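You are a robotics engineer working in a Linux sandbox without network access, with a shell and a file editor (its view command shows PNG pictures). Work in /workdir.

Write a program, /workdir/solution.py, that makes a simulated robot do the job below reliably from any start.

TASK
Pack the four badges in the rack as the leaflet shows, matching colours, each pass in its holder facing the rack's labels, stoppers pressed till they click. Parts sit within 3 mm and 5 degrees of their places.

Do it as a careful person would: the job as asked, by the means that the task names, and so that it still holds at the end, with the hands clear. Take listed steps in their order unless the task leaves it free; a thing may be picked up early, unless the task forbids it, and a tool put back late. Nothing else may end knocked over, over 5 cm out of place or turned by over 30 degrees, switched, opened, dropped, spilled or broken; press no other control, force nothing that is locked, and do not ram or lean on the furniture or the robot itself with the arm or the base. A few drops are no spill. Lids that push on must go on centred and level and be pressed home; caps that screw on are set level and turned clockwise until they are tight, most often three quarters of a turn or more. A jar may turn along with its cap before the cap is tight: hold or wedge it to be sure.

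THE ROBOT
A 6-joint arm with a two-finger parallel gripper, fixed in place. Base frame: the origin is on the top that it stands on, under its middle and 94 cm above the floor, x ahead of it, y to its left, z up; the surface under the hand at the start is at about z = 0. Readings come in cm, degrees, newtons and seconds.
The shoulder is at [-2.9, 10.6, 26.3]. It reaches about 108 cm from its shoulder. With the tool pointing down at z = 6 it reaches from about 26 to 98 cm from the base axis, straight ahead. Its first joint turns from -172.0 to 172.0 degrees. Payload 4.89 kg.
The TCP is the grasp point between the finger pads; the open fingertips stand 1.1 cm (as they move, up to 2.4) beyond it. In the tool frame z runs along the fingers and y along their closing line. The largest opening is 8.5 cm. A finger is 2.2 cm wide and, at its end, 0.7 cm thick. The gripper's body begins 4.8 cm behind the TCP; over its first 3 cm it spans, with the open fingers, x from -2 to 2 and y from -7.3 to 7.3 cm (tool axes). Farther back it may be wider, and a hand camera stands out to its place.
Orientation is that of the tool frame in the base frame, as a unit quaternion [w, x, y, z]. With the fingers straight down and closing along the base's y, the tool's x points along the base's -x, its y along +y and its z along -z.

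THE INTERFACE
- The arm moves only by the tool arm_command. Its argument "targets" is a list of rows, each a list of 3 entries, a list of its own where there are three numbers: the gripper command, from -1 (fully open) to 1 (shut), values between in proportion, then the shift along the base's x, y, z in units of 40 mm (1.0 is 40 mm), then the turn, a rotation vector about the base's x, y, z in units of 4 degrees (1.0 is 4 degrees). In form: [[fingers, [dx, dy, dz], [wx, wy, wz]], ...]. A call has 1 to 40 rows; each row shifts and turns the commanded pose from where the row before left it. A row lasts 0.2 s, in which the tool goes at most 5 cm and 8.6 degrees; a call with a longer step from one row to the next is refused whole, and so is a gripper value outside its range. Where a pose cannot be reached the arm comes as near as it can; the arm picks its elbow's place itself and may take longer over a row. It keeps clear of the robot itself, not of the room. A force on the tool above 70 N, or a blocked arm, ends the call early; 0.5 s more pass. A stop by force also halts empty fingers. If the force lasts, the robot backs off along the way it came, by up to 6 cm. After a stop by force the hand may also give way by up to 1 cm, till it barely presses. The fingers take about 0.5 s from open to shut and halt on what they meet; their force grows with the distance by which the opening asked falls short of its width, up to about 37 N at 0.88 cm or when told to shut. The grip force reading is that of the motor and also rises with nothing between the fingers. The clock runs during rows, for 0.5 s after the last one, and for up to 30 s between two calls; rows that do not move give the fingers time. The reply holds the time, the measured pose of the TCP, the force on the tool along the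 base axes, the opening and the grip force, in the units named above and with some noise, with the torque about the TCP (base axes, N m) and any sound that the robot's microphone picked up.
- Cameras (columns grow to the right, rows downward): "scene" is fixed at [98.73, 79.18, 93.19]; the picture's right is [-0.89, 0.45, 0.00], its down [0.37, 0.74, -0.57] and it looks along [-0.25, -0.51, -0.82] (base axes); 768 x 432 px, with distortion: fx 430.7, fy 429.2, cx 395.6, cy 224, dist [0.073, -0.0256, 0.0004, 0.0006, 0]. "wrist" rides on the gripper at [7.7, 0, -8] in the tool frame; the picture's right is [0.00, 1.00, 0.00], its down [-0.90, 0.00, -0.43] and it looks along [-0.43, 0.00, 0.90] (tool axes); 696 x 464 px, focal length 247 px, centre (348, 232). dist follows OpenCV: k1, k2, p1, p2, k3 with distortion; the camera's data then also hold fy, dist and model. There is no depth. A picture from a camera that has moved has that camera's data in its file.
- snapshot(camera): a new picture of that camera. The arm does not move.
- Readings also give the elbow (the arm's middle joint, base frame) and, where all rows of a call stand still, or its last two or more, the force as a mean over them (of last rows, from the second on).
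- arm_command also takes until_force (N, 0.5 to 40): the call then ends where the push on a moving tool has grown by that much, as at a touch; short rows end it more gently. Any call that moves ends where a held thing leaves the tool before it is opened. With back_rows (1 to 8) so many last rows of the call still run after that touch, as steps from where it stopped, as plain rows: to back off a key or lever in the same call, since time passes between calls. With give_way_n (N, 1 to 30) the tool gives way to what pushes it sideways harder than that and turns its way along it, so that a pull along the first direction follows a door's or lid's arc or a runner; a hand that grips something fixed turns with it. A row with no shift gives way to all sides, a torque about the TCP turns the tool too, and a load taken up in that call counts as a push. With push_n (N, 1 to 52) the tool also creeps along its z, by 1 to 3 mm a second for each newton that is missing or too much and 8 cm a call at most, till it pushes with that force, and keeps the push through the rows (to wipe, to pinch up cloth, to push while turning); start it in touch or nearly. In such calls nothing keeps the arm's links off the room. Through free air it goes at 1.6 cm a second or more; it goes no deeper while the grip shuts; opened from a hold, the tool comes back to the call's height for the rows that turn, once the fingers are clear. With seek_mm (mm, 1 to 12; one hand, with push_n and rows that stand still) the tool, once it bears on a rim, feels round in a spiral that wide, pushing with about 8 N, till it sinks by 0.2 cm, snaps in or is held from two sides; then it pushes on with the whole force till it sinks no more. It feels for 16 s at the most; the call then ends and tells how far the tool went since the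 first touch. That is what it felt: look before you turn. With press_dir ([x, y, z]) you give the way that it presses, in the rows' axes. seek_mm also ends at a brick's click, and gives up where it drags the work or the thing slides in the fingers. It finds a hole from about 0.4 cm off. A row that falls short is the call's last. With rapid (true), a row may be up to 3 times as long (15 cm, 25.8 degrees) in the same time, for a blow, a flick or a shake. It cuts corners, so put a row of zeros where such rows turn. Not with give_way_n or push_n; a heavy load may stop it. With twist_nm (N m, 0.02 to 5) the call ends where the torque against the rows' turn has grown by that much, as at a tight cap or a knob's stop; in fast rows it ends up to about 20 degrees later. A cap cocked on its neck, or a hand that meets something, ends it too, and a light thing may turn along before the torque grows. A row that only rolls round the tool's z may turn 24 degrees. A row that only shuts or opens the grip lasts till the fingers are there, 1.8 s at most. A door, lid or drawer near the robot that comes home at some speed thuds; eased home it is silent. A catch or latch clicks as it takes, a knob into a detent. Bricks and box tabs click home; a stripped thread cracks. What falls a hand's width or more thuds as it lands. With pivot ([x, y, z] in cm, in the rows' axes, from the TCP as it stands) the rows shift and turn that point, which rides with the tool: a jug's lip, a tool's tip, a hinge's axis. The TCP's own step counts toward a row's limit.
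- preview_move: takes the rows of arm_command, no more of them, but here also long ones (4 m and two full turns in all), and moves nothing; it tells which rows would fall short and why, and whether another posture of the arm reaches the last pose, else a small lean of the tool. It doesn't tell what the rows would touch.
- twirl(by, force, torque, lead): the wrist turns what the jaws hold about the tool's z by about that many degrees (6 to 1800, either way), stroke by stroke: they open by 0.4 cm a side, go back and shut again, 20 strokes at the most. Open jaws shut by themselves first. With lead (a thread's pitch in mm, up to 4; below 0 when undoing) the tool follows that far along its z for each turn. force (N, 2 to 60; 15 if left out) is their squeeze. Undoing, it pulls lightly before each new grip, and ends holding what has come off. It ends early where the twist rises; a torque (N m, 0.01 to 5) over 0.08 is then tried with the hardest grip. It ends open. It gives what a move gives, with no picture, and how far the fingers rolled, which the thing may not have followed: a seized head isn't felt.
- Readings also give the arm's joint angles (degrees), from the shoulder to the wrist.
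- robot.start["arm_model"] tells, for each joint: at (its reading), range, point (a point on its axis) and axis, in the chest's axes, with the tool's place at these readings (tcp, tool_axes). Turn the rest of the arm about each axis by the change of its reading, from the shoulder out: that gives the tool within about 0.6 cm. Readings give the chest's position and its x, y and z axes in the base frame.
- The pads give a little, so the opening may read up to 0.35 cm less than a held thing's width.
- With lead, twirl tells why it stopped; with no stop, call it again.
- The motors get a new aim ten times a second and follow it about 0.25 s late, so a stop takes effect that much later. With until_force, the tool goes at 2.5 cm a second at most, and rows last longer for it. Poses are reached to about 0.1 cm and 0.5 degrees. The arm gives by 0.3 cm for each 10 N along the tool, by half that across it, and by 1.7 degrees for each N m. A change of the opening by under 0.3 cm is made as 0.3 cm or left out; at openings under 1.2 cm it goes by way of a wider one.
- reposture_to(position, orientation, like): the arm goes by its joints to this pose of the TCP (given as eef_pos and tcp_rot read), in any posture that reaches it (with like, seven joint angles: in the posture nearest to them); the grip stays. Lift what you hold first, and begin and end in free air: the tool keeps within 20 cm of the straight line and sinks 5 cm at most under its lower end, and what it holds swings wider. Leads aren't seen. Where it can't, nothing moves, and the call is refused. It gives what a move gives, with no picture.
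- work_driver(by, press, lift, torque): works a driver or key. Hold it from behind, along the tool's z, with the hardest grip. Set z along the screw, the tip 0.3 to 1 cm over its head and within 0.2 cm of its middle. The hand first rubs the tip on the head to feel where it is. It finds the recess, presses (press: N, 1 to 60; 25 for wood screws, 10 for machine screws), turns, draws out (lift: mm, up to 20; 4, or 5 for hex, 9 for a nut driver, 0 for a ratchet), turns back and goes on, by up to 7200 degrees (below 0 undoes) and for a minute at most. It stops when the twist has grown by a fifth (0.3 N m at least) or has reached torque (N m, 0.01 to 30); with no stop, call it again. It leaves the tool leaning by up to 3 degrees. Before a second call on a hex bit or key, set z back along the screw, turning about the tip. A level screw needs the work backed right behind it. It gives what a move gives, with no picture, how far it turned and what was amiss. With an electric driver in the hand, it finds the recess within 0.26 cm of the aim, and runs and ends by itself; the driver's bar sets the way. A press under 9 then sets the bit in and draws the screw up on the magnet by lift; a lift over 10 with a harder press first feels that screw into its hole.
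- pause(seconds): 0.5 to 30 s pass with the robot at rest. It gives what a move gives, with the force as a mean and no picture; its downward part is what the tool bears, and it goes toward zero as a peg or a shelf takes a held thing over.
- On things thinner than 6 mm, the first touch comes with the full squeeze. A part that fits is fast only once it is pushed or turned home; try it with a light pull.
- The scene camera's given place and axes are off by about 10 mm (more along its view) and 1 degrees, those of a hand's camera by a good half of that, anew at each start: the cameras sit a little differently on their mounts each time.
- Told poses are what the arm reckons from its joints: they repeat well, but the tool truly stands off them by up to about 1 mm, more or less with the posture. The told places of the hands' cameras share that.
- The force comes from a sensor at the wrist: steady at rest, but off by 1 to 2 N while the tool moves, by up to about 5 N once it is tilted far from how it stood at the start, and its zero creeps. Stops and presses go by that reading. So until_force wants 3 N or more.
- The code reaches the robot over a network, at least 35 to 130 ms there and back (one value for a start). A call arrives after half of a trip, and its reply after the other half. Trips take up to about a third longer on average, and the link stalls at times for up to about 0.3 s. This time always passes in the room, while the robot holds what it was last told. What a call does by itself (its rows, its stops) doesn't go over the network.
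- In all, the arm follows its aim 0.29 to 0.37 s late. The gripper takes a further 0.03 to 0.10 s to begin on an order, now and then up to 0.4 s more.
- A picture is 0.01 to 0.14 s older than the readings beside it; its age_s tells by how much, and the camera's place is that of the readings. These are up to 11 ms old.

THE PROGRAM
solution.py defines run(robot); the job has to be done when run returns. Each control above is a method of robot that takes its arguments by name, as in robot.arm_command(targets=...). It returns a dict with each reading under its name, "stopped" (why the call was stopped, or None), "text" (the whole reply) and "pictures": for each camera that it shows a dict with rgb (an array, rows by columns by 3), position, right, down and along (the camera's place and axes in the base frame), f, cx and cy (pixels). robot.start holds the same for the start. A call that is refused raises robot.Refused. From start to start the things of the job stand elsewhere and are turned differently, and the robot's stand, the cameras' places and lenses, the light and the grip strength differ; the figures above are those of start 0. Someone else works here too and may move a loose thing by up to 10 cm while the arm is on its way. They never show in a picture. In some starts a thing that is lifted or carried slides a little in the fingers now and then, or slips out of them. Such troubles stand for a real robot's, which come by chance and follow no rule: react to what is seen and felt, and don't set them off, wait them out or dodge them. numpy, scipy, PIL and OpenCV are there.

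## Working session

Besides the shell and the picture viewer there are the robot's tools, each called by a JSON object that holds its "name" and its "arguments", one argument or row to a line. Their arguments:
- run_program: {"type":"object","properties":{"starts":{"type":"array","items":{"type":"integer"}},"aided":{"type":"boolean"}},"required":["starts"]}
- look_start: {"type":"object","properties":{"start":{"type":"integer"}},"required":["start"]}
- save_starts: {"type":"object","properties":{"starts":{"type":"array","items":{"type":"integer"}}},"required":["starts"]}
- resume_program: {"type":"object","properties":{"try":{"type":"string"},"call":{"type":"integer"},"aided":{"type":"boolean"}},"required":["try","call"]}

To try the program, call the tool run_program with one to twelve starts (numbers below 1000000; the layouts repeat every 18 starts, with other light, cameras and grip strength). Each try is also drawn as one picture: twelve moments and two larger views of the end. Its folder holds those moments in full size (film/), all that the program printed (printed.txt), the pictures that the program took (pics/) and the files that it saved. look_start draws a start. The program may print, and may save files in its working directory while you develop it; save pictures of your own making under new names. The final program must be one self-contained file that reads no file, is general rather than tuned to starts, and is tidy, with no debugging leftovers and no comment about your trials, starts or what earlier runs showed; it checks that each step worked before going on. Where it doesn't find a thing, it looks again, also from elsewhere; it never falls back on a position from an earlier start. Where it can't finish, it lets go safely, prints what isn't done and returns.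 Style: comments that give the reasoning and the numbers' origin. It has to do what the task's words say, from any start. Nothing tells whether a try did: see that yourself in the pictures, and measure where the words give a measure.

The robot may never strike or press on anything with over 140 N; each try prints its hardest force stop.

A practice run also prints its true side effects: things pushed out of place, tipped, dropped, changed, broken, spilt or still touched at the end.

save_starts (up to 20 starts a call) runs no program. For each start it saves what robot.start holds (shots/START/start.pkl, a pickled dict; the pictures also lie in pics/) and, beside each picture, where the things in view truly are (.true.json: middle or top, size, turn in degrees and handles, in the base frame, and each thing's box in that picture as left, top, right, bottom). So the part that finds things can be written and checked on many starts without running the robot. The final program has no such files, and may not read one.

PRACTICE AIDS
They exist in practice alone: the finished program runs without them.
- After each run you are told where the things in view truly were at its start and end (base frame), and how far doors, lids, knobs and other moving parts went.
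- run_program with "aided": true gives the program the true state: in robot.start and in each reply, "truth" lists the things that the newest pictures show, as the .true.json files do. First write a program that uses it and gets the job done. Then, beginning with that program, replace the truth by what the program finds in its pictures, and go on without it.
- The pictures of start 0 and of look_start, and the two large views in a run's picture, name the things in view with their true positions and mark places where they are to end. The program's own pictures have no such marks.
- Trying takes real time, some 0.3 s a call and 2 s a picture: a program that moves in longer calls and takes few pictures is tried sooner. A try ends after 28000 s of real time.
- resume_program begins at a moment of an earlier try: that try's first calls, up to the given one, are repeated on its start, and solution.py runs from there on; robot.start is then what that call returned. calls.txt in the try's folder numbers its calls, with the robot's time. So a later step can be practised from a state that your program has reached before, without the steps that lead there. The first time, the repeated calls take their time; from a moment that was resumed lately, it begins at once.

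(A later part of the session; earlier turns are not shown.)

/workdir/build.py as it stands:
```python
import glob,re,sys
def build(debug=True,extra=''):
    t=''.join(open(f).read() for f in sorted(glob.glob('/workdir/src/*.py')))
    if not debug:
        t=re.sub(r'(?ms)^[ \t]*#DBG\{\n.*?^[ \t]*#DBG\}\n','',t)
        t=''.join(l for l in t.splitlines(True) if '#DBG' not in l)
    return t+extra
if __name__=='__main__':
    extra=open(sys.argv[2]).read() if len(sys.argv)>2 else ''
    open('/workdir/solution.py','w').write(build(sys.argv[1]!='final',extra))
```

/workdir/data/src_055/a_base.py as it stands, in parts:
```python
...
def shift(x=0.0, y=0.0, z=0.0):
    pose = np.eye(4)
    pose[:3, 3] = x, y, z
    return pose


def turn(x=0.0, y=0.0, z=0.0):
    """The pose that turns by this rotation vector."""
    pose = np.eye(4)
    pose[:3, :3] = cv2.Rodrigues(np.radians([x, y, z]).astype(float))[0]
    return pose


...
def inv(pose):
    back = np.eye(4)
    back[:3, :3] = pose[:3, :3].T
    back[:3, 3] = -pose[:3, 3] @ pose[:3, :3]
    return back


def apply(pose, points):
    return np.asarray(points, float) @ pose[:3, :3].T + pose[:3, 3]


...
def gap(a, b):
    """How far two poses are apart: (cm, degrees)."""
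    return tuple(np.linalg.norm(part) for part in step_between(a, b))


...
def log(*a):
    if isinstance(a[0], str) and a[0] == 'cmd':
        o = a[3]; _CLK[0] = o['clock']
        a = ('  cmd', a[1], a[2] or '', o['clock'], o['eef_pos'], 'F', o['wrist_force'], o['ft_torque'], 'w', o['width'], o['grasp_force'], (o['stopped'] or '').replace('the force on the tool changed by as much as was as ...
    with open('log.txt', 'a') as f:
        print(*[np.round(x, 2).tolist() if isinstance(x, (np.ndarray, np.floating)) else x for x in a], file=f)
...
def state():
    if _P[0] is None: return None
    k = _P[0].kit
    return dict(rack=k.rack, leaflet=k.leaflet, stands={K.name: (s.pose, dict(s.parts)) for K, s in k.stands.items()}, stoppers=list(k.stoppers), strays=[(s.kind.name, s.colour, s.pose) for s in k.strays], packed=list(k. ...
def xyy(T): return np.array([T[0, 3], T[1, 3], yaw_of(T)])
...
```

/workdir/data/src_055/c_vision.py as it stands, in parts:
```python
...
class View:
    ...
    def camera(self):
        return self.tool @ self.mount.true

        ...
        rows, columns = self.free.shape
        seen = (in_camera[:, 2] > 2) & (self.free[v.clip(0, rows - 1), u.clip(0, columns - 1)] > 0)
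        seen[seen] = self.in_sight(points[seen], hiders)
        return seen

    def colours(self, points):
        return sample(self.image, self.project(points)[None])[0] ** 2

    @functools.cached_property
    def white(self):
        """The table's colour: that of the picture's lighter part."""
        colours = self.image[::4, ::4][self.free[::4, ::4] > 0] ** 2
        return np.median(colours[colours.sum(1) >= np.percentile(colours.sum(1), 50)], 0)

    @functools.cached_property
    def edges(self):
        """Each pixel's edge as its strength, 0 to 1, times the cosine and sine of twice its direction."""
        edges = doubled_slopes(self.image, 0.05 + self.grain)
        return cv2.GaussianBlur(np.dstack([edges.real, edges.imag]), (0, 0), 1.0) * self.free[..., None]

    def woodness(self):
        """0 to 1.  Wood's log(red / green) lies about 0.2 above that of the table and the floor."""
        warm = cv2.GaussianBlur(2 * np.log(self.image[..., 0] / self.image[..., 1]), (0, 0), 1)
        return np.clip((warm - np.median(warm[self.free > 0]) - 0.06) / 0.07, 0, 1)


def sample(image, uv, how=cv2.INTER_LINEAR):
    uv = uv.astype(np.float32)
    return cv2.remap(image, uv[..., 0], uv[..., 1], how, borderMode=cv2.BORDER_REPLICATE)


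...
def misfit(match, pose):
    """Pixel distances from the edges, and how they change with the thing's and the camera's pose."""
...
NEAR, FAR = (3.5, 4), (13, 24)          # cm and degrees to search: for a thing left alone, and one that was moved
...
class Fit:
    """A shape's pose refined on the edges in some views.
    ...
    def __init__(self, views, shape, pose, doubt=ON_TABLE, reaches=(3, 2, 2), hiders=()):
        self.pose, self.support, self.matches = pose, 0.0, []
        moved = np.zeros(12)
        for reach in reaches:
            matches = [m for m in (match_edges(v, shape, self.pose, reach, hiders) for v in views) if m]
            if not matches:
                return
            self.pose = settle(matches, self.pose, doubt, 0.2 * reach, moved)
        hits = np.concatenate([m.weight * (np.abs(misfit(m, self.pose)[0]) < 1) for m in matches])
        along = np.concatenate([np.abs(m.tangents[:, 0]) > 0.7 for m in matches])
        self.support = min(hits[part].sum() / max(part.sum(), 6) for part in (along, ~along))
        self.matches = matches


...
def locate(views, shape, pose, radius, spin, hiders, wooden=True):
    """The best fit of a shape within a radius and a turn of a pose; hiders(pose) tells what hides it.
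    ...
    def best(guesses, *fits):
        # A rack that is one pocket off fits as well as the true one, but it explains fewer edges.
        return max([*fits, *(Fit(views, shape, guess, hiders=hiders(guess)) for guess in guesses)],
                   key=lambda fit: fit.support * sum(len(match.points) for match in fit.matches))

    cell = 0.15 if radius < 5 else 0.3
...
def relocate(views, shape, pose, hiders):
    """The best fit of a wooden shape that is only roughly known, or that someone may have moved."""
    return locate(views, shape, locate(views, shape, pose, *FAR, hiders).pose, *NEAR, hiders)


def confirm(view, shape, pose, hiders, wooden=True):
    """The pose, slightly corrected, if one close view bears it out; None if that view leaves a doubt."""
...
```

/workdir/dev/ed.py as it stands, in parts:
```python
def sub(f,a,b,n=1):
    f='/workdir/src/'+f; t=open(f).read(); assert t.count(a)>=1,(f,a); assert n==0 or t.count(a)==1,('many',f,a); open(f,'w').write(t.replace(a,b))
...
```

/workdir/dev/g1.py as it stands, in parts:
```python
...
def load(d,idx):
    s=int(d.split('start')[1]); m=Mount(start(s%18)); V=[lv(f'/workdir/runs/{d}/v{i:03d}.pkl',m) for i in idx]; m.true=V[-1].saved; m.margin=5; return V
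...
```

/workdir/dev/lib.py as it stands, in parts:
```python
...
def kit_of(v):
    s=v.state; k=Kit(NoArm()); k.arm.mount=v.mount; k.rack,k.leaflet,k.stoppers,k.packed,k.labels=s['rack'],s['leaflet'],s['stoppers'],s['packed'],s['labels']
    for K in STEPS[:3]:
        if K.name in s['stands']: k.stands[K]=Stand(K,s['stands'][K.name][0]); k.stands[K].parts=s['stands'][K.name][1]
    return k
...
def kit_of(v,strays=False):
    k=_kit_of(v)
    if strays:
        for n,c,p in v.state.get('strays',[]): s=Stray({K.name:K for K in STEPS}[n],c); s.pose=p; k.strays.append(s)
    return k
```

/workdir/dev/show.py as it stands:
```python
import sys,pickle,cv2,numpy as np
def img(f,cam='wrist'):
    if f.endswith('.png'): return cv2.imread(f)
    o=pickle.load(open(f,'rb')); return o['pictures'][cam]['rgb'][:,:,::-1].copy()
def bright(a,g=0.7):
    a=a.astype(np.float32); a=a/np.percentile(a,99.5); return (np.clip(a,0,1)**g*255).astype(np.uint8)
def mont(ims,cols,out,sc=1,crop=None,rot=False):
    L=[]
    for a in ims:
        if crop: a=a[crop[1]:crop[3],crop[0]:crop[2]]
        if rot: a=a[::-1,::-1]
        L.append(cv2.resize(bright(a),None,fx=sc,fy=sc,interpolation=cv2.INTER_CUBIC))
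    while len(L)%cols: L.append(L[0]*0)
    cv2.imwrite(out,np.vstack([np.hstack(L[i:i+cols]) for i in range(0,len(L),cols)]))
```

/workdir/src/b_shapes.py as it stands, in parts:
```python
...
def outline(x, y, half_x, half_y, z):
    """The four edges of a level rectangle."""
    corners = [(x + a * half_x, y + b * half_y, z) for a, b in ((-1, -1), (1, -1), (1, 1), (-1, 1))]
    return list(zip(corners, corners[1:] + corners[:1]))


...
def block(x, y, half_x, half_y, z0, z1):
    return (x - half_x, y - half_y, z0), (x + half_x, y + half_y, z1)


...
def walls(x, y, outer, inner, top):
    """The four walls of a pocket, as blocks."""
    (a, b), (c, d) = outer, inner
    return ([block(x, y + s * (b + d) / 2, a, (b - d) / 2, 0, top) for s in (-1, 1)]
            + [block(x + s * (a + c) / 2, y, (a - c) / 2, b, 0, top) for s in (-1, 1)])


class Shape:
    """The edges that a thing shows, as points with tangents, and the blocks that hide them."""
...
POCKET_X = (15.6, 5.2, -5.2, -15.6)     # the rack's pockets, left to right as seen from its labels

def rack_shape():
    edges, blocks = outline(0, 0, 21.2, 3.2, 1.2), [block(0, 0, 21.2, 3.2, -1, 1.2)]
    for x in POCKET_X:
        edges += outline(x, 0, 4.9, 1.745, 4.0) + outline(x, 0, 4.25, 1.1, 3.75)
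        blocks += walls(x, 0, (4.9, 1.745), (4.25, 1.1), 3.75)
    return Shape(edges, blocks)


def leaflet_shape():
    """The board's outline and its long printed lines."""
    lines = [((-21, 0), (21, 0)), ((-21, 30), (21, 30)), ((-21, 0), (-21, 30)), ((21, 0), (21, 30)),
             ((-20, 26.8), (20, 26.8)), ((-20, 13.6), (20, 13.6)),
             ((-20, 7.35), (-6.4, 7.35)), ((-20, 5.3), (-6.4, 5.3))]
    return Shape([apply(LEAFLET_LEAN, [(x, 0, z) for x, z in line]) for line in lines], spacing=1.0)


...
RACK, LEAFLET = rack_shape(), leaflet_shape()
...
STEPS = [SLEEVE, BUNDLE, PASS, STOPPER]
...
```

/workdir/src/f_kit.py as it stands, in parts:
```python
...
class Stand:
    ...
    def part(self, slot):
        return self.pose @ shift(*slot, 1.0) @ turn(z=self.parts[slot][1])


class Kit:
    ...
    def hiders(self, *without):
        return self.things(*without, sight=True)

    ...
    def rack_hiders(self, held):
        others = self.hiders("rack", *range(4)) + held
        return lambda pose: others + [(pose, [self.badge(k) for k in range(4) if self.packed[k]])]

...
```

View /workdir/v/a.png

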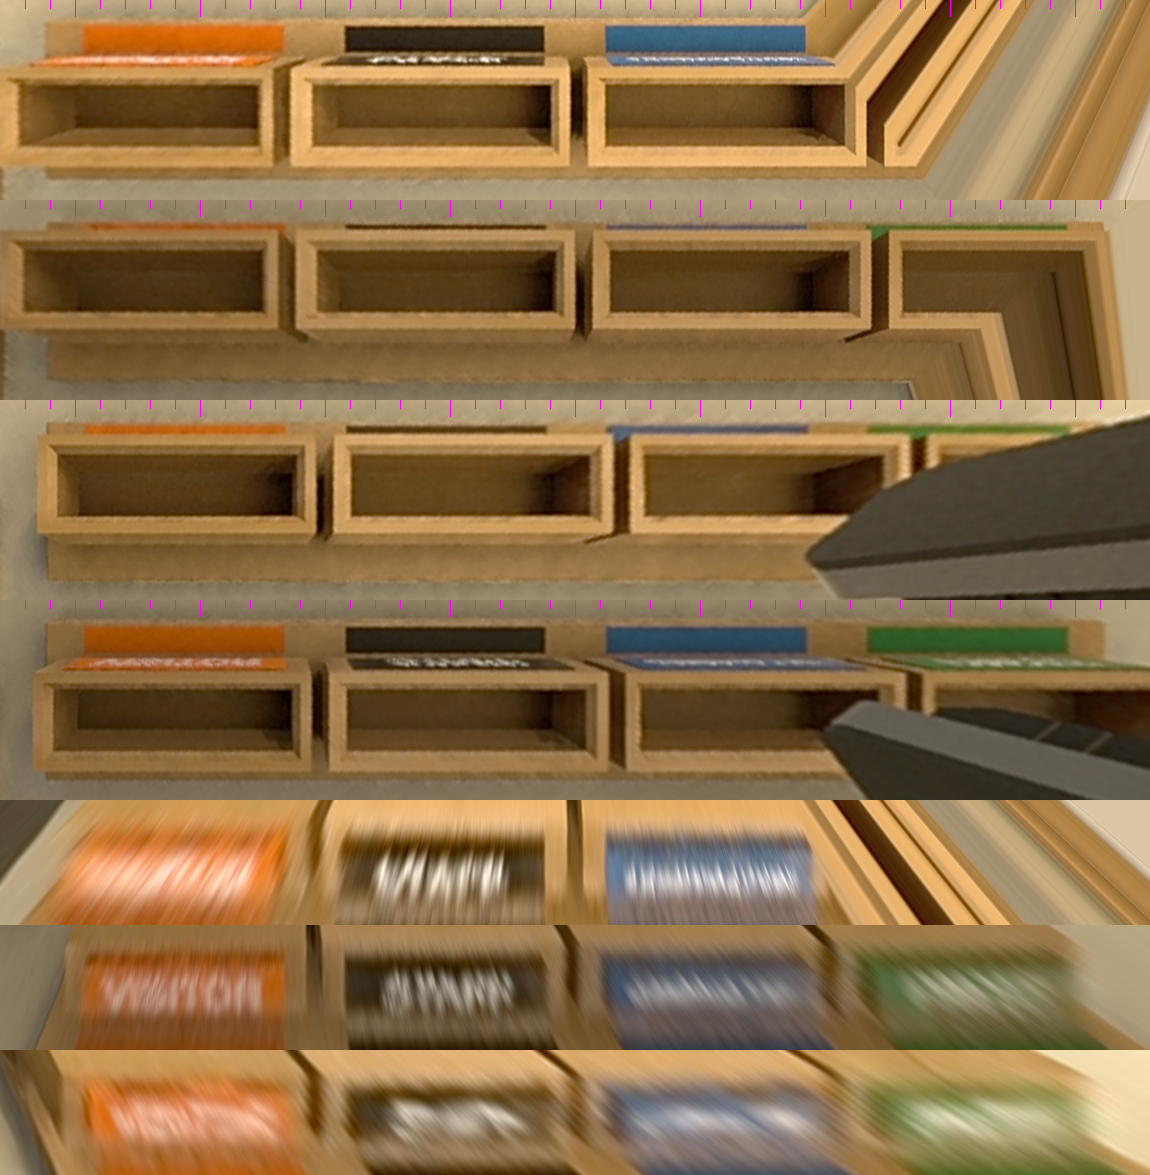

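```bash
cd /workdir/dev && cat > r3.py <<'E'
from g1 import *
import re
def cases(tag):
    out=[]
    for f in sorted(glob.glob('/workdir/runs/0[45]*/log.txt')):
        d=f.split('/')[-2]; L=[l.split() for l in open(f) if l.startswith('look')]
        op=[int(l[1]) for l in L if l[2:4]==['over','pocket']]
        if not op or not any(l[2]=='low' for l in L): continue
        if tag=='study':
            idx=[int(l[1]) for l in L if l[2:4]==['study','rack']]
            pairs=[(a,a+1) for a in idx if a+1 in idx and a-1 not in idx]
            if d=='055_start165': pairs=pairs[:2]
            out+=[(d,op[0],p) for p in pairs]
        else: out+=[(d,op[0],(i,)) for i in op if d!='055_start165' or i<70]
    return out
def get(c):
    d,first,p=c; V=load(d,[first,*p]); true=V[0].state['rack']; V=V[1:]; k=kit_of(V[0],True); k.rack=true
    return V,k,true
def labelled(wall=True,sp=0.25):
    edges=[]
    for x in POCKET_X:
        for s in(-4.0,4.0):
            edges.append(((x+s,1.95,1.21),(x+s,2.95,1.21)))
            if wall: edges.append(((x+s,1.76,1.5),(x+s,1.76,3.7)))
    S=Shape(edges,RACK.blocks,sp); S.points=np.vstack([RACK.points,S.points]); S.tangents=np.vstack([RACK.tangents,S.tangents]); return S
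if __name__=='__main__':
    C=cases('study'); print(len(C)); LB=labelled()
    for c in C:
        V,k,true=get(c); H=k.rack_hiders([]); row=[]
        for S in (RACK,LB):
            f=Fit(V,S,true,hiders=H(true))
            r=[Fit(V,S,true@shift(x),hiders=H(true@shift(x))) for x in(-10.4,-1.2,-.6,.6,1.2,10.4)]
            row.append('%.2f(%+.2f) '%(f.support,xyy(inv(true)@f.pose)[0])+' '.join('%.2f'%g.support if abs(xyy(inv(f.pose)@g.pose)[0])>.2 else '  = ' for g in r))
        print(c[0],c[2][0],' | '.join(row),[apply(inv(true),v.camera[:3,3]).round().astype(int).tolist()[:2] for v in V])
E
time python r3.py
```

```text
41
040_start102 35 0.77(-0.04) 0.74 0.35 0.60 0.65 0.49 0.60 | 0.77(-0.04) 0.77 0.41 0.50 0.51 0.52 0.60 [[15, -12], [15, 12]]
040_start102 84 0.66(-0.06) 0.68 0.57 0.65 0.62 0.47 0.54 | 0.66(-0.04) 0.66 0.46 0.48 0.52 0.35 0.53 [[-4, -12], [-8, 12]]
040_start104 29 0.78(-0.01) 0.74 0.50 0.62 0.62 0.37 0.75 | 0.78(-0.01) 0.74 0.45 0.51 0.41 0.31 0.74 [[12, -12], [11, 12]]
040_start85 70 0.77(-0.00) 0.66 0.45 0.64 0.56 0.62 0.72 | 0.77(-0.00) 0.66 0.47 0.63 0.56 0.65 0.72 [[-5, -12], [-5, -26]]
040_start85 85 0.82(-0.04) 0.76 0.39 0.63 0.66 0.55 0.68 | 0.82(-0.04) 0.76 0.39 0.63 0.65 0.57 0.67 [[-11, -12], [-11, -26]]
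040_start85 115 0.85(-0.08) 0.73 0.44 0.61 0.53 0.37 0.73 | 0.85(-0.08) 0.73 0.44 0.61 0.53 0.37 0.73 [[15, -12], [15, -26]]
044_start103 61 0.89(+0.02) 0.62 0.38 0.50 0.65 0.54 0.79 | 0.89(+0.02) 0.61 0.38 0.50 0.65 0.54 0.79 [[30, -12], [30, -26]]
044_start103 69 0.79(+0.02) 0.63 0.44 0.49 0.73 0.48 0.75 | 0.79(+0.02) 0.61 0.44 0.49 0.73 0.48 0.75 [[25, -12], [25, -26]]
044_start113 31 0.69(-0.01) 0.52 0.27 0.39 0.65 0.37 0.61 | 0.69(-0.01) 0.54 0.27 0.39 0.65 0.37 0.61 [[30, -12], [30, -26]]
044_start113 43 0.85(+0.08) 0.60 0.35 0.54 0.65 0.48 0.66 | 0.85(+0.08) 0.60 0.35 0.56 0.65 0.48 0.66 [[13, -12], [13, -26]]
044_start113 89 0.75(-0.03) 0.68 0.40 0.53 0.63 0.40 0.66 | 0.75(-0.03) 0.69 0.40 0.52 0.64 0.40 0.67 [[17, -12], [17, -26]]
044_start113 100 0.73(-0.03) 0.71 0.34 0.47 0.72 0.38 0.65 | 0.73(-0.03) 0.70 0.34 0.47 0.72 0.38 0.65 [[16, -12], [16, -26]]
044_start115 50 0.83(+0.14) 0.73 0.38 0.59 0.77 0.66 0.73 | 0.83(+0.14) 0.73 0.34 0.61 0.76 0.66 0.73 [[4, -12], [4, -26]]
052_start120 86 0.71(-0.03) 0.74 0.57 0.70 0.71 0.50 0.54 | 0.71(-0.02) 0.72 0.42 0.53 0.57 0.38 0.54 [[-4, -12], [-4, 12]]
052_start121 50 0.85(-0.05) 0.56 0.33 0.47 0.58 0.44 0.75 | 0.85(-0.05) 0.55 0.33 0.47 0.58 0.44 0.75 [[27, -12], [27, -26]]
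052_start121 80 0.86(-0.04) 0.65 0.56 0.66 0.65 0.44 0.76 | 0.86(-0.04) 0.65 0.56 0.65 0.64 0.43 0.77 [[12, -12], [12, -26]]
052_start122 17 0.77(-0.02) 0.76 0.44 0.60 0.61 0.40 0.65 | 0.77(-0.02) 0.76 0.40 0.54 0.44 0.41 0.65 [[16, -11], [16, 13]]
052_start123 57 0.74(+0.02) 0.61 0.47 0.66 0.61 0.53 0.74 | 0.73(+0.03) 0.60 0.43 0.49 0.44 0.44 0.73 [[-10, -12], [-10, 12]]
052_start126 80 0.66(+0.12) 0.47 0.37 0.44 0.60 0.32 0.56 | 0.63(+0.11) 0.58 0.43 0.49 0.60 0.36 0.50 [[12, -13], [32, 11]]
052_start126 87 0.64(+0.08) 0.48 0.36 0.45 0.63 0.47 0.53 | 0.62(+0.06) 0.58 0.47 0.48 0.64 0.44 0.49 [[13, -13], [29, 11]]
052_start131 31 0.86(-0.03) 0.58 0.42 0.54 0.56 0.53 0.76 | 0.86(-0.03) 0.59 0.42 0.54 0.56 0.53 0.76 [[31, -12], [31, -26]]
052_start131 40 0.90(-0.00) 0.74 0.41 0.60 0.46 0.66 0.70 | 0.90(-0.00) 0.76 0.42 0.59 0.47 0.65 0.72 [[13, -12], [13, -26]]
052_start131 56 0.90(+0.01) 0.67 0.48 0.73 0.65 0.55 0.81 | 0.90(+0.01) 0.67 0.47 0.74 0.66 0.47 0.81 [[5, -12], [5, -26]]
053_start134 51 0.84(+0.02) 0.54 0.36 0.68 0.68 0.50 0.69 | 0.84(+0.02) 0.55 0.35 0.69 0.67 0.50 0.70 [[-14, -12], [-14, -26]]
053_start135 37 0.63(+0.05) 0.58 0.30 0.54 0.56 0.42 0.58 | 0.62(+0.06) 0.58 0.39 0.44 0.41 0.48 0.58 [[13, -12], [13, 12]]
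053_start135 44 0.68(+0.09) 0.51 0.26 0.50 0.56 0.60 0.55 | 0.67(+0.08) 0.60 0.40 0.54 0.44 0.51 0.59 [[25, -12], [25, 12]]
053_start136 19 0.85(+0.06) 0.81 0.46 0.61 0.59 0.60 0.75 | 0.85(+0.10) 0.81 0.43 0.56 0.55 0.58 0.75 [[22, -12], [22, 12]]
053_start138 17 0.84(+0.03) 0.74 0.39 0.62 0.67 0.49 0.80 | 0.83(+0.03) 0.74 0.35 0.51 0.59 0.47 0.83 [[-16, -11], [-16, 13]]
055_start142 42 0.82(-0.05) 0.65 0.39 0.51 0.64 0.72 0.72 | 0.82(-0.05) 0.63 0.39 0.51 0.64 0.72 0.72 [[26, -12], [26, -26]]
055_start142 49 0.83(-0.05) 0.68 0.42 0.58 0.79 0.59 0.70 | 0.83(-0.05) 0.67 0.41 0.58 0.79 0.59 0.70 [[31, -12], [31, -26]]
055_start143 69 0.72(-0.04) 0.70 0.47 0.69 0.65 0.37 0.57 | 0.72(-0.03) 0.73 0.42 0.61 0.55 0.45 0.57 [[15, -12], [23, 12]]
055_start146 32 0.90(+0.07) 0.79 0.41 0.62 0.54 0.40 0.78 | 0.90(+0.07) 0.79 0.40 0.61 0.54 0.38 0.75 [[-8, -12], [-8, -26]]
055_start149 50 0.88(-0.00) 0.66 0.46 0.62 0.65 0.72 0.79 | 0.88(-0.00) 0.67 0.49 0.63 0.62 0.66 0.79 [[5, -11], [5, -25]]
055_start151 53 0.81(+0.05) 0.68 0.38 0.56 0.58 0.69 0.69 | 0.81(+0.05) 0.68 0.38 0.55 0.62 0.68 0.69 [[4, -12], [4, -26]]
055_start153 37 0.68(+0.10) 0.62 0.34 0.58 0.67 0.53 0.71 | 0.68(+0.08) 0.62 0.34 0.48 0.47 0.46 0.71 [[14, -12], [14, 12]]
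055_start153 53 0.72(+0.07) 0.57 0.50 0.69 0.70 0.53 0.72 | 0.71(+0.03) 0.57 0.35 0.41 0.52 0.44 0.71 [[-4, -12], [0, 12]]
055_start153 63 0.61(-0.00) 0.57 0.52 0.59 0.60 0.48 0.58 | 0.61(-0.03) 0.58 0.46 0.39 0.51 0.35 0.58 [[-15, -12], [1, 12]]
055_start157 50 0.82(+0.00) 0.65 0.38 0.55 0.77 0.41 0.70 | 0.82(+0.00) 0.63 0.38 0.55 0.77 0.41 0.70 [[31, -12], [31, -26]]
055_start163 86 0.82(-0.03) 0.58 0.50 0.56 0.64 0.56 0.65 | 0.82(-0.03) 0.56 0.50 0.56 0.64 0.56 0.65 [[25, -12], [25, -26]]
055_start165 36 0.78(+0.02) 0.73 0.40 0.66 0.78 0.58 0.59 | 0.78(+0.02) 0.80 0.41 0.53 0.56 0.47 0.60 [[20, -12], [16, 12]]
055_start165 69 0.66(-0.01) 0.57 0.47 0.67 0.68 0.41 0.68 | 0.66(-0.01) 0.57 0.44 0.62 0.57 0.47 0.66 [[-20, -12], [-19, 12]]
real	0m31.505s
user	0m31.362s
sys	0m0.192s
```

```bash
cd /workdir/dev && cat > r4.py <<'E'
from r3 import *
import lib
C=cases('study'); LB=labelled(); out=[]
for c in C:
    V,k,true=get(c); H=k.rack_hiders([]); row=[]
    W={id(v):cv2.dilate(v.woodness(),np.ones((5,5))) for v in V}
    for x in (0,-10.4,10.4,-.6,.6,-1.2,1.2,-9.8,9.8,-11,11):
        g=Fit(V,LB,true@shift(x),hiders=H(true@shift(x)))
        hits=np.concatenate([m.weight*(np.abs(misfit(m,g.pose)[0])<1) for m in g.matches]); along=np.concatenate([np.abs(m.tangents[:,0])>.7 for m in g.matches])
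        wood=np.concatenate([sample(W[id(m.view)],m.edge[None])[0] for m in g.matches])
        row.append((x,xyy(inv(true)@g.pose),hits,along,wood,g.support))
    out.append((c,row))
pickle.dump(out,open('/tmp/r4.pkl','wb'))
E
python r4.py; cat > r5.py <<'E'
import pickle,numpy as np
out=pickle.load(open('/tmp/r4.pkl','rb'))
def ev(name,key):
    m=[]
    for c,row in out:
        t=max(key(*r[2:]) for r in row if abs(r[1][0])<.2); n=len(row[0][2])
        m.append([(t-max([key(*r[2:]) for r in row if lo<abs(r[1][0])<hi],default=-1e9))/n for lo,hi in((.2,3),(3,20))])
    m=np.array(m); print('%-28s'%name,'near bad',(m[:,0]<0).sum(),np.sort(m[:,0])[:4].round(3),'far bad',(m[:,1]<0).sum(),np.sort(m[:,1])[:4].round(3))
ev('now',lambda h,a,w,s:s*len(h))
for c in(.3,.4,.5): ev(f'(s-{c})N',lambda h,a,w,s:(s-c)*len(h))
for c in(.3,.4,.5):
  for k in(1,3,5):
    ev(f'sum c{c} k{k}',lambda h,a,w,s:((h-c)*np.where(a,1,k)).sum())
    ev(f'wood c{c} k{k}',lambda h,a,w,s:((h*w-c)*np.where(a,1,k)).sum())
E
python r5.py
```

```text
now                          near bad 1 [-0.027  0.018  0.036  0.036] far bad 1 [-0.041  0.003  0.02   0.036]
(s-0.3)N                     near bad 1 [-0.023  0.025  0.026  0.038] far bad 1 [-0.009  0.048  0.052  0.067]
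(s-0.4)N                     near bad 1 [-0.021  0.023  0.027  0.038] far bad 0 [0.001 0.042 0.043 0.062]
(s-0.5)N                     near bad 1 [-0.02   0.019  0.03   0.038] far bad 0 [0.012 0.02  0.036 0.04 ]
sum c0.3 k1                  near bad 1 [-0.009  0.008  0.03   0.034] far bad 0 [0.029 0.039 0.058 0.06 ]
wood c0.3 k1                 near bad 0 [0.029 0.03  0.034 0.046] far bad 0 [0.063 0.066 0.077 0.088]
sum c0.3 k3                  near bad 1 [-0.027  0.022  0.065  0.089] far bad 0 [0.091 0.106 0.118 0.125]
wood c0.3 k3                 near bad 0 [0.065 0.086 0.101 0.112] far bad 0 [0.139 0.152 0.152 0.154]
sum c0.3 k5                  near bad 1 [-0.045  0.036  0.1    0.14 ] far bad 0 [0.142 0.173 0.184 0.185]
wood c0.3 k5                 near bad 0 [0.099 0.143 0.168 0.179] far bad 0 [0.205 0.211 0.214 0.216]
sum c0.4 k1                  near bad 1 [-0.007  0.01   0.032  0.035] far bad 0 [0.04  0.053 0.058 0.062]
wood c0.4 k1                 near bad 0 [0.031 0.031 0.036 0.046] far bad 0 [0.061 0.066 0.07  0.071]
sum c0.4 k3                  near bad 1 [-0.025  0.026  0.07   0.091] far bad 0 [0.11  0.116 0.117 0.122]
wood c0.4 k3                 near bad 0 [0.07  0.09  0.103 0.113] far bad 0 [0.118 0.12  0.123 0.128]
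sum c0.4 k5                  near bad 1 [-0.042  0.041  0.108  0.143] far bad 0 [0.156 0.164 0.167 0.171]
wood c0.4 k5                 near bad 0 [0.108 0.148 0.171 0.18 ] far bad 0 [0.165 0.175 0.183 0.186]
sum c0.5 k1                  near bad 1 [-0.006  0.012  0.033  0.036] far bad 0 [0.035 0.038 0.038 0.047]
wood c0.5 k1                 near bad 0 [0.033 0.034 0.037 0.047] far bad 0 [0.039 0.04  0.042 0.055]
sum c0.5 k3                  near bad 1 [-0.023  0.03   0.075  0.094] far bad 0 [0.068 0.075 0.082 0.094]
wood c0.5 k3                 near bad 0 [0.074 0.094 0.105 0.114] far bad 0 [0.07  0.082 0.086 0.108]
sum c0.5 k5                  near bad 1 [-0.04   0.047  0.117  0.146] far bad 0 [0.099 0.11  0.125 0.126]
wood c0.5 k5                 near bad 0 [0.116 0.154 0.173 0.182] far bad 0 [0.101 0.125 0.13  0.152]
```

```bash
cd /workdir/dev && grep -n "RACK\b" ../src/*.py | cut -c1-170; grep -n "woodness" ../src/*.py | cut -c1-150; grep -n "confirm(\|locate(" ../src/*.py | cut -c1-170
```

```text
../src/b_shapes.py:107:RACK, LEAFLET = rack_shape(), leaflet_shape()
../src/c_vision.py:375:        return Fit(views, RACK, pose, CALIBRATION, (4, 3, 2, 2), hiders), mount.true
../src/c_vision.py:396:        if view.shows(apply(rack, RACK.points)).mean() > 0.4:
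../src/c_vision.py:397:            (_, pose), = search([view], RACK, rack[:2, 3], leeway, yaw_of(rack) + np.arange(-5, 6), 1, wooden=True)
../src/c_vision.py:398:            fit = Fit([view], RACK, pose, (1, 1, 1, 0, 0, 3), (4, 3, 2))
../src/f_kit.py:96:            things["rack"] = self.rack, RACK.blocks if fine else [RACK.blocks[0], block(0, 0, 20.5, 1.75, 0, 4)]
../src/f_kit.py:342:            x, y, z = apply(inv(tool @ arm.mount.true) @ self.rack, RACK.points).T
../src/f_kit.py:355:        fit = relocate(views, RACK, self.rack, self.rack_hiders([]))
../src/g_pack.py:107:            seen = kit.rack if moved < 1 else confirm(view, RACK, kit.rack, kit.rack_hiders(held))
../src/c_vision.py:112:    def woodness(self):
../src/c_vision.py:251:            edges *= sample(cv2.dilate(view.woodness(), np.ones((5, 5))), uv)
../src/c_vision.py:338:        wood += weight * sample(view.woodness(), uv)
../src/c_vision.py:293:def locate(views, shape, pose, radius, spin, hiders, wooden=True):
../src/c_vision.py:314:def relocate(views, shape, pose, hiders):
../src/c_vision.py:316:    return locate(views, shape, locate(views, shape, pose, *FAR, hiders).pose, *NEAR, hiders)
../src/c_vision.py:319:def confirm(view, shape, pose, hiders, wooden=True):
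../src/c_vision.py:323:    rival = max(locate([view], shape, pose, *reach, hiders, wooden).support for reach in (NEAR, FAR))
../src/f_kit.py:320:            fit = relocate(views, kind.stand, stand.pose, self.stand_hiders(stand))
../src/f_kit.py:322:                fit = locate(views, kind.stand, stand.pose, *NEAR, self.stand_hiders(stand))
../src/f_kit.py:355:        fit = relocate(views, RACK, self.rack, self.rack_hiders([]))
../src/g_pack.py:107:            seen = kit.rack if moved < 1 else confirm(view, RACK, kit.rack, kit.rack_hiders(held))
../src/g_pack.py:439:        seen = confirm(view, stand.kind.stand, stand.pose, self.kit.stand_hiders(stand))
../src/g_pack.py:527:        fit = locate([view], STOPPER_HEAD, pose, 1.5, 10, lambda _: kit.hiders(), wooden=False)
```

```bash
cd /workdir/dev && python - <<'E'
from ed import *
sub('b_shapes.py','''def rack_shape():
    edges, blocks = outline(0, 0, 21.2, 3.2, 1.2), [block(0, 0, 21.2, 3.2, -1, 1.2)]
    for x in POCKET_X:
        edges += outline(x, 0, 4.9, 1.745, 4.0) + outline(x, 0, 4.25, 1.1, 3.75)
        blocks += walls(x, 0, (4.9, 1.745), (4.25, 1.1), 3.75)
''','''def rack_shape(labelled):
    edges, blocks = outline(0, 0, 21.2, 3.2, 1.2), [block(0, 0, 21.2, 3.2, -1, 1.2)]
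    for x in POCKET_X:
        edges += outline(x, 0, 4.9, 1.745, 4.0) + outline(x, 0, 4.25, 1.1, 3.75)
        blocks += walls(x, 0, (4.9, 1.745), (4.25, 1.1), 3.75)
        for end in (x - 4, x + 4) if labelled else ():      # each pocket has a label on its wall and one before it
            edges += [((end, 1.76, 1.5), (end, 1.76, 3.7)), ((end, 1.9, 1.21), (end, 3.0, 1.21))]
''')
sub('b_shapes.py','RACK, LEAFLET = rack_shape(), leaflet_shape()','RACK, LABELLED_RACK, LEAFLET = rack_shape(False), rack_shape(True), leaflet_shape()')
sub('c_vision.py','''    def woodness(self):
        """0 to 1.  Wood's log(red / green) lies about 0.2 above that of the table and the floor."""
        warm = cv2.GaussianBlur(2 * np.log(self.image[..., 0] / self.image[..., 1]), (0, 0), 1)
        return np.clip((warm - np.median(warm[self.free > 0]) - 0.06) / 0.07, 0, 1)
''','''    @functools.cached_property
    def wood(self):
        """0 to 1.  Wood's log(red / green) lies about 0.2 above that of the table and the floor."""
        warm = cv2.GaussianBlur(2 * np.log(self.image[..., 0] / self.image[..., 1]), (0, 0), 1)
        return np.clip((warm - np.median(warm[self.free > 0]) - 0.06) / 0.07, 0, 1)

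    @functools.cached_property
    def by_wood(self):
        return cv2.dilate(self.wood, np.ones((5, 5)))
''')
sub('c_vision.py','sample(cv2.dilate(view.woodness(), np.ones((5, 5))), uv)','sample(view.by_wood, uv)')
sub('c_vision.py','sample(view.woodness(), uv)','sample(view.wood, uv)')
sub('c_vision.py','''        self.pose, self.support, self.matches = pose, 0.0, []
''','''        self.pose, self.support, self.matches, self.hits = pose, 0.0, [], []
''')
sub('c_vision.py','''        hits = np.concatenate([m.weight * (np.abs(misfit(m, self.pose)[0]) < 1) for m in matches])
        along = np.concatenate([np.abs(m.tangents[:, 0]) > 0.7 for m in matches])
        self.support = min(hits[part].sum() / max(part.sum(), 6) for part in (along, ~along))
        self.matches = matches
''','''        self.matches, self.hits = matches, [m.weight * (np.abs(misfit(m, self.pose)[0]) < 1) for m in matches]
        along = np.concatenate([np.abs(m.tangents[:, 0]) > 0.7 for m in matches])
        self.support = min(np.concatenate(self.hits)[part].sum() / max(part.sum(), 6) for part in (along, ~along))

    def evidence(self, wooden=True):
        """How many more points lie on an edge, and by wood, than the third or so that do so by chance.

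        The few edges across count fourfold: they alone tell a rack from one that is a wall or a pocket off.
        """
        total = 0.0
        for match, hits in zip(self.matches, self.hits):
            wood = sample(match.view.by_wood, match.edge[None])[0] if wooden else 1
            total += (hits * wood - 0.35) @ np.where(np.abs(match.tangents[:, 0]) > 0.7, 1, 4)
        return total
''')
sub('c_vision.py','''        # A rack that is one pocket off fits as well as the true one, but it explains fewer edges.
        return max([*fits, *(Fit(views, shape, guess, hiders=hiders(guess)) for guess in guesses)],
                   key=lambda fit: fit.support * sum(len(match.points) for match in fit.matches))
''','''        return max([*fits, *(Fit(views, shape, guess, hiders=hiders(guess)) for guess in guesses)],
                   key=lambda fit: fit.evidence(wooden))
''')
sub('f_kit.py','relocate(views, RACK, self.rack','relocate(views, LABELLED_RACK, self.rack')
sub('g_pack.py','confirm(view, RACK, kit.rack','confirm(view, LABELLED_RACK, kit.rack')
E
cat > r6.py <<'E'
from r3 import *
rng=np.random.default_rng(1)
def mv():
    a=rng.uniform(0,6.28); r=rng.uniform(1,10)
    if rng.random()<.4: a=rng.choice([0,np.pi])+rng.normal(0,.02)
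    return shift(r*np.cos(a),r*np.sin(a))@turn(z=rng.choice([0,rng.uniform(-15,15)]))
if __name__=='__main__':
  C=cases('study')[int(sys.argv[1])::2]
  for c in C:
    V,k,true=get(c); H=k.rack_hiders([]); row=[]
    for m in (np.eye(4),mv(),mv(),mv()):
        f=relocate(V,LABELLED_RACK,true@m,H); old=Fit(V,LABELLED_RACK,true@m,(0.08,0.08,0,0,0,.5),hiders=H(true@m))
        e=xyy(inv(true)@f.pose)
        row.append(('%s %.2f old/new %.2f'%(e.round(2) if abs(e[:2]).max()>.15 or abs(e[2])>.5 else 'ok',f.support,old.evidence()/f.evidence()))+(' from %s'%xyy(m).round(1) if abs(e[:2]).max()>.3 else ''))
    print(c[0],c[2][0],' | '.join(row),flush=True)
E
(python r6.py 0 > /tmp/a.txt & python r6.py 1 > /tmp/b.txt; wait); cat /tmp/a.txt /tmp/b.txt
```

```text
040_start102 35 ok 0.77 old/new 1.00 | ok 0.77 old/new 0.11 | ok 0.77 old/new -0.46 | ok 0.77 old/new -0.24
040_start104 29 ok 0.78 old/new 0.99 | ok 0.78 old/new -0.30 | ok 0.78 old/new -0.45 | ok 0.78 old/new -0.36
040_start85 85 ok 0.82 old/new 0.97 | ok 0.83 old/new 0.06 | ok 0.83 old/new 0.13 | ok 0.82 old/new -0.30
044_start103 61 ok 0.91 old/new 0.96 | ok 0.90 old/new -0.21 | ok 0.91 old/new -0.41 | ok 0.91 old/new -0.21
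044_start113 31 ok 0.71 old/new 0.98 | ok 0.71 old/new 0.15 | ok 0.71 old/new -0.38 | ok 0.71 old/new -0.42
044_start113 89 ok 0.75 old/new 0.99 | ok 0.74 old/new -0.06 | ok 0.74 old/new -0.62 | ok 0.74 old/new 0.16
044_start115 50 ok 0.81 old/new 0.94 | ok 0.80 old/new -0.29 | ok 0.81 old/new -0.04 | ok 0.80 old/new -0.54
052_start121 50 ok 0.87 old/new 0.95 | ok 0.87 old/new -0.38 | ok 0.87 old/new 0.25 | ok 0.87 old/new 0.24
052_start122 17 ok 0.77 old/new 0.99 | ok 0.77 old/new -0.36 | ok 0.77 old/new -0.22 | ok 0.77 old/new -0.39
052_start126 80 [0.1  0.04 1.03] 0.60 old/new 0.89 | [0.1  0.04 1.01] 0.62 old/new -0.94 | [0.1  0.04 1.02] 0.61 old/new 0.06 | [0.1  0.06 1.07] 0.59 old/new -0.84
052_start131 31 ok 0.85 old/new 0.99 | ok 0.85 old/new 0.02 | ok 0.85 old/new -0.04 | ok 0.85 old/new -0.21
052_start131 56 ok 0.88 old/new 0.97 | ok 0.88 old/new -0.35 | ok 0.88 old/new 0.52 | ok 0.88 old/new -0.64
053_start135 37 ok 0.63 old/new 1.00 | ok 0.63 old/new -0.51 | ok 0.63 old/new -0.72 | ok 0.63 old/new 0.18
053_start136 19 ok 0.85 old/new 0.98 | ok 0.85 old/new -0.10 | ok 0.85 old/new -0.42 | ok 0.85 old/new 0.22
055_start142 42 ok 0.82 old/new 1.00 | ok 0.82 old/new 0.40 | ok 0.82 old/new -0.04 | ok 0.82 old/new -0.02
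055_start143 69 ok 0.72 old/new 1.00 | ok 0.72 old/new -0.38 | ok 0.72 old/new -0.54 | ok 0.72 old/new 0.02
055_start149 50 ok 0.89 old/new 0.97 | ok 0.89 old/new -0.14 | ok 0.89 old/new -0.23 | ok 0.89 old/new 0.46
055_start153 37 ok 0.68 old/new 0.98 | ok 0.68 old/new -0.26 | ok 0.68 old/new -0.55 | ok 0.68 old/new -0.50
055_start153 63 [-0.02 -0.16 -0.43] 0.74 old/new 0.92 | ok 0.66 old/new -0.53 | [-0.02 -0.16 -0.44] 0.74 old/new -0.03 | [-0.02 -0.16 -0.42] 0.74 old/new -0.21
055_start163 86 ok 0.81 old/new 0.97 | ok 0.81 old/new 0.35 | ok 0.81 old/new -0.34 | ok 0.80 old/new -0.53
055_start165 69 ok 0.74 old/new 0.98 | ok 0.75 old/new -0.41 | ok 0.75 old/new -0.15 | ok 0.75 old/new -0.69
040_start102 84 ok 0.66 old/new 1.01 | ok 0.67 old/new 0.22 | ok 0.66 old/new -0.54 | ok 0.66 old/new -0.34
040_start85 70 ok 0.75 old/new 0.98 | ok 0.75 old/new -0.16 | ok 0.75 old/new -0.23 | ok 0.75 old/new -0.25
040_start85 115 ok 0.86 old/new 0.97 | ok 0.86 old/new 0.02 | ok 0.86 old/new -0.10 | ok 0.86 old/new -0.33
044_start103 69 ok 0.80 old/new 0.96 | ok 0.80 old/new -0.39 | ok 0.80 old/new -0.49 | ok 0.80 old/new -0.30
044_start113 43 ok 0.86 old/new 0.97 | ok 0.82 old/new 0.09 | ok 0.82 old/new -0.38 | ok 0.82 old/new -0.30
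044_start113 100 ok 0.75 old/new 0.99 | ok 0.76 old/new -0.05 | ok 0.75 old/new -0.67 | ok 0.76 old/new 0.14
052_start120 86 ok 0.71 old/new 0.98 | ok 0.71 old/new -0.23 | ok 0.71 old/new -0.03 | ok 0.71 old/new -0.58
052_start121 80 ok 0.87 old/new 0.97 | ok 0.87 old/new -0.36 | ok 0.87 old/new 0.17 | ok 0.87 old/new 0.28
052_start123 57 ok 0.74 old/new 1.00 | ok 0.74 old/new -0.55 | ok 0.74 old/new -0.11 | ok 0.74 old/new -0.56
052_start126 87 [0.05 0.03 0.79] 0.58 old/new 0.85 | [0.05 0.03 0.77] 0.59 old/new -0.95 | [0.06 0.03 0.79] 0.59 old/new 0.12 | [0.06 0.04 0.84] 0.59 old/new -0.91
052_start131 40 ok 0.90 old/new 0.95 | ok 0.90 old/new -0.15 | ok 0.90 old/new -0.04 | ok 0.90 old/new -0.30
053_start134 51 ok 0.82 old/new 0.99 | ok 0.82 old/new -0.39 | ok 0.82 old/new 0.40 | ok 0.82 old/new -0.81
053_start135 44 ok 0.72 old/new 0.94 | ok 0.72 old/new -0.24 | ok 0.74 old/new -0.61 | ok 0.76 old/new 0.14
053_start138 17 ok 0.85 old/new 0.98 | ok 0.85 old/new -0.14 | ok 0.85 old/new -0.54 | ok 0.85 old/new 0.17
055_start142 49 ok 0.84 old/new 0.96 | ok 0.84 old/new 0.36 | ok 0.84 old/new 0.02 | ok 0.84 old/new -0.02
055_start146 32 ok 0.90 old/new 0.98 | ok 0.90 old/new -0.18 | ok 0.90 old/new -0.27 | ok 0.90 old/new -0.10
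055_start151 53 ok 0.83 old/new 0.94 | ok 0.83 old/new -0.20 | ok 0.83 old/new -0.36 | ok 0.83 old/new 0.27
055_start153 53 ok 0.71 old/new 1.01 | ok 0.71 old/new -0.00 | ok 0.71 old/new -0.45 | ok 0.71 old/new -0.46
055_start157 50 ok 0.83 old/new 0.96 | ok 0.83 old/new -0.41 | ok 0.83 old/new 0.18 | ok 0.83 old/new -0.02
055_start165 36 ok 0.78 old/new 1.02 | ok 0.78 old/new 0.16 | ok 0.78 old/new -0.36 | ok 0.78 old/new -0.37
```

```bash
cd /workdir/dev && cat > r7.py <<'E'
from r6 import *
def stats(V,S,pose,H):
    fit=Fit(V,S,pose,(0.08,0.08,0,0,0,.5),hiders=H(pose)); r=max((locate(V,S,pose,*reach,H) for reach in(NEAR,FAR)),key=Fit.evidence)
    return fit.support,fit.evidence(),r.support,r.evidence(),gap(fit.pose,r.pose)[0],sum(len(h) for h in fit.hits)
C=cases('over'); C=[C[i] for i in np.random.default_rng(0).permutation(len(C))]
C=[c for c in C if c[0] in('055_start165','055_start153','055_start143')]+C[:300]; out=[]
for c in C[int(sys.argv[1])::2]:
    V,k,true=get(c); v=V[0]; kind=STEPS[min(k.packed)]; hx,hy,hh=kind.size
    H=k.rack_hiders([(v.tool@inv(v.state['grasp']),[block(0,0,hx,hy+.2,-.5,hh)])]); m=mv()
    out.append((c,kind.name,xyy(m),stats(V,LABELLED_RACK,true,H),stats(V,LABELLED_RACK,true@m,H)))
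pickle.dump(out,open(f'/tmp/r7_{sys.argv[1]}.pkl','wb'))
E
time (python r7.py 0 & python r7.py 1; wait); cat > r8.py <<'E'
import pickle,numpy as np,sys
np.set_printoptions(precision=2,suppress=True,linewidth=200)
o=sum((pickle.load(open(f'/tmp/{sys.argv[1]}_{i}.pkl','rb')) for i in(0,1)),[])
T=np.array([r[3] for r in o]);M=np.array([r[4] for r in o]); print(len(o))
old=lambda S:S[:,0]>np.maximum(.4,S[:,2]-.22)
print('old-like: false alarms',(~old(T)).sum(),'misses',old(M).sum())
rt=lambda S:S[:,1]/np.maximum(S[:,3],20)
print('true ratio',np.sort(rt(T))[:25]); print('moved ratio',np.sort(rt(M))[::-1][:25]); print('true ev',np.sort(T[:,1])[:10],np.sort(T[:,0])[:15])
for r,a in sorted(zip(o,rt(T)),key=lambda x:x[1])[:8]: print('T',r[0],r[1],np.array(r[3]))
for r,a in sorted(zip(o,rt(M)),key=lambda x:-x[1])[:12]: print('M',r[0],r[1],r[2],np.array(r[4]))
E
python r8.py r7
```

```text
Still running in the background as job /tmp/bash_jobs.1000/5bc46e24ce2d (pid 18933).
```

```bash
cat /tmp/bash_jobs.1000/5bc46e24ce2d/stdout /tmp/bash_jobs.1000/5bc46e24ce2d/stderr
```

```text
345
old-like: false alarms 8 misses 6
true ratio [-0.07  0.33  0.37  0.42  0.53  0.62  0.66  0.66  0.67  0.68  0.69  0.7   0.71  0.72  0.73  0.73  0.73  0.76  0.78  0.79  0.79  0.79  0.79  0.79  0.8 ]
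moved ratio [0.54 0.52 0.51 0.51 0.49 0.46 0.4  0.4  0.4  0.39 0.35 0.34 0.33 0.33 0.32 0.32 0.31 0.3  0.3  0.3  0.29 0.29 0.28 0.28 0.26]
true ev [-1.4   7.43 28.1  28.16 31.75 33.11 33.11 38.26 43.41 45.6 ] [0.   0.31 0.33 0.45 0.5  0.51 0.51 0.51 0.51 0.52 0.52 0.53 0.53 0.53 0.53]
T ('052_start120', 16, (88,)) stopper [ 0.   -1.4   0.67  5.48  0.66  4.  ]
T ('044_start116', 17, (43,)) bundle [  0.31  31.75   0.73  95.83   0.32 185.  ]
T ('053_start135', 18, (46,)) bundle [ 0.33  7.43  0.67 14.88  0.51 40.  ]
T ('044_start116', 17, (65,)) pass [  0.45  45.77   0.54 110.27   0.15 204.  ]
T ('040_start105', 17, (83,)) stopper [ 0.52 28.16  0.59 52.86  0.08 88.  ]
T ('044_start116', 17, (77,)) stopper [  0.62  46.35   0.64  74.57   0.06 166.  ]
T ('052_start126', 19, (75,)) pass [  0.53 117.33   0.76 177.92   0.03 227.  ]
T ('055_start151', 17, (85,)) stopper [  0.58  73.88   0.67 112.01   0.02 187.  ]
M ('040_start106', 18, (79,)) stopper [ 9.61 -0.05  0.  ] [  0.42  76.87   0.77 142.19   9.66 210.  ]
M ('052_start126', 19, (46,)) bundle [2.58 0.05 0.  ] [  0.55  96.57   0.73 184.44   2.57 253.  ]
M ('055_start146', 18, (56,)) bundle [-1.15 -0.03  0.  ] [  0.49  68.6    0.77 133.48   1.18 207.  ]
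M ('053_start135', 18, (36,)) bundle [-9.81 -0.11  0.  ] [  0.43  87.57   0.74 171.47   9.91 306.  ]
M ('052_start131', 18, (42,)) bundle [2.16 0.02 0.  ] [  0.39  86.07   0.76 176.86   2.15 265.  ]
M ('040_start102', 16, (63,)) pass [-1.21  0.02  0.  ] [  0.41  88.87   0.76 194.73   1.26 244.  ]
M ('052_start131', 18, (77,)) pass [ 6.76 -0.12  0.  ] [  0.29  50.23   0.75 125.62   6.73 209.  ]
M ('052_start124', 17, (64,)) pass [8.84 0.14 0.  ] [  0.49  76.06   0.76 191.37   8.89 214.  ]
M ('055_start143', 17, (17,)) sleeve [-8.48 -0.12  0.  ] [  0.43  83.32   0.84 210.85   1.9  206.  ]
M ('055_start153', 18, (44,)) bundle [3.19 0.01 0.  ] [  0.29  66.22   0.77 168.75   3.16 217.  ]
M ('044_start114', 17, (21,)) sleeve [-7.4  0.2  0. ] [  0.18  58.96   0.8  168.74   2.92 193.  ]
M ('055_start153', 18, (81,)) stopper [ 1.18 -0.68 -1.22] [ 0.71 28.2   0.88 83.92  1.36 89.  ]

real	12m1.647s
user	23m0.675s
sys	0m4.160s
```

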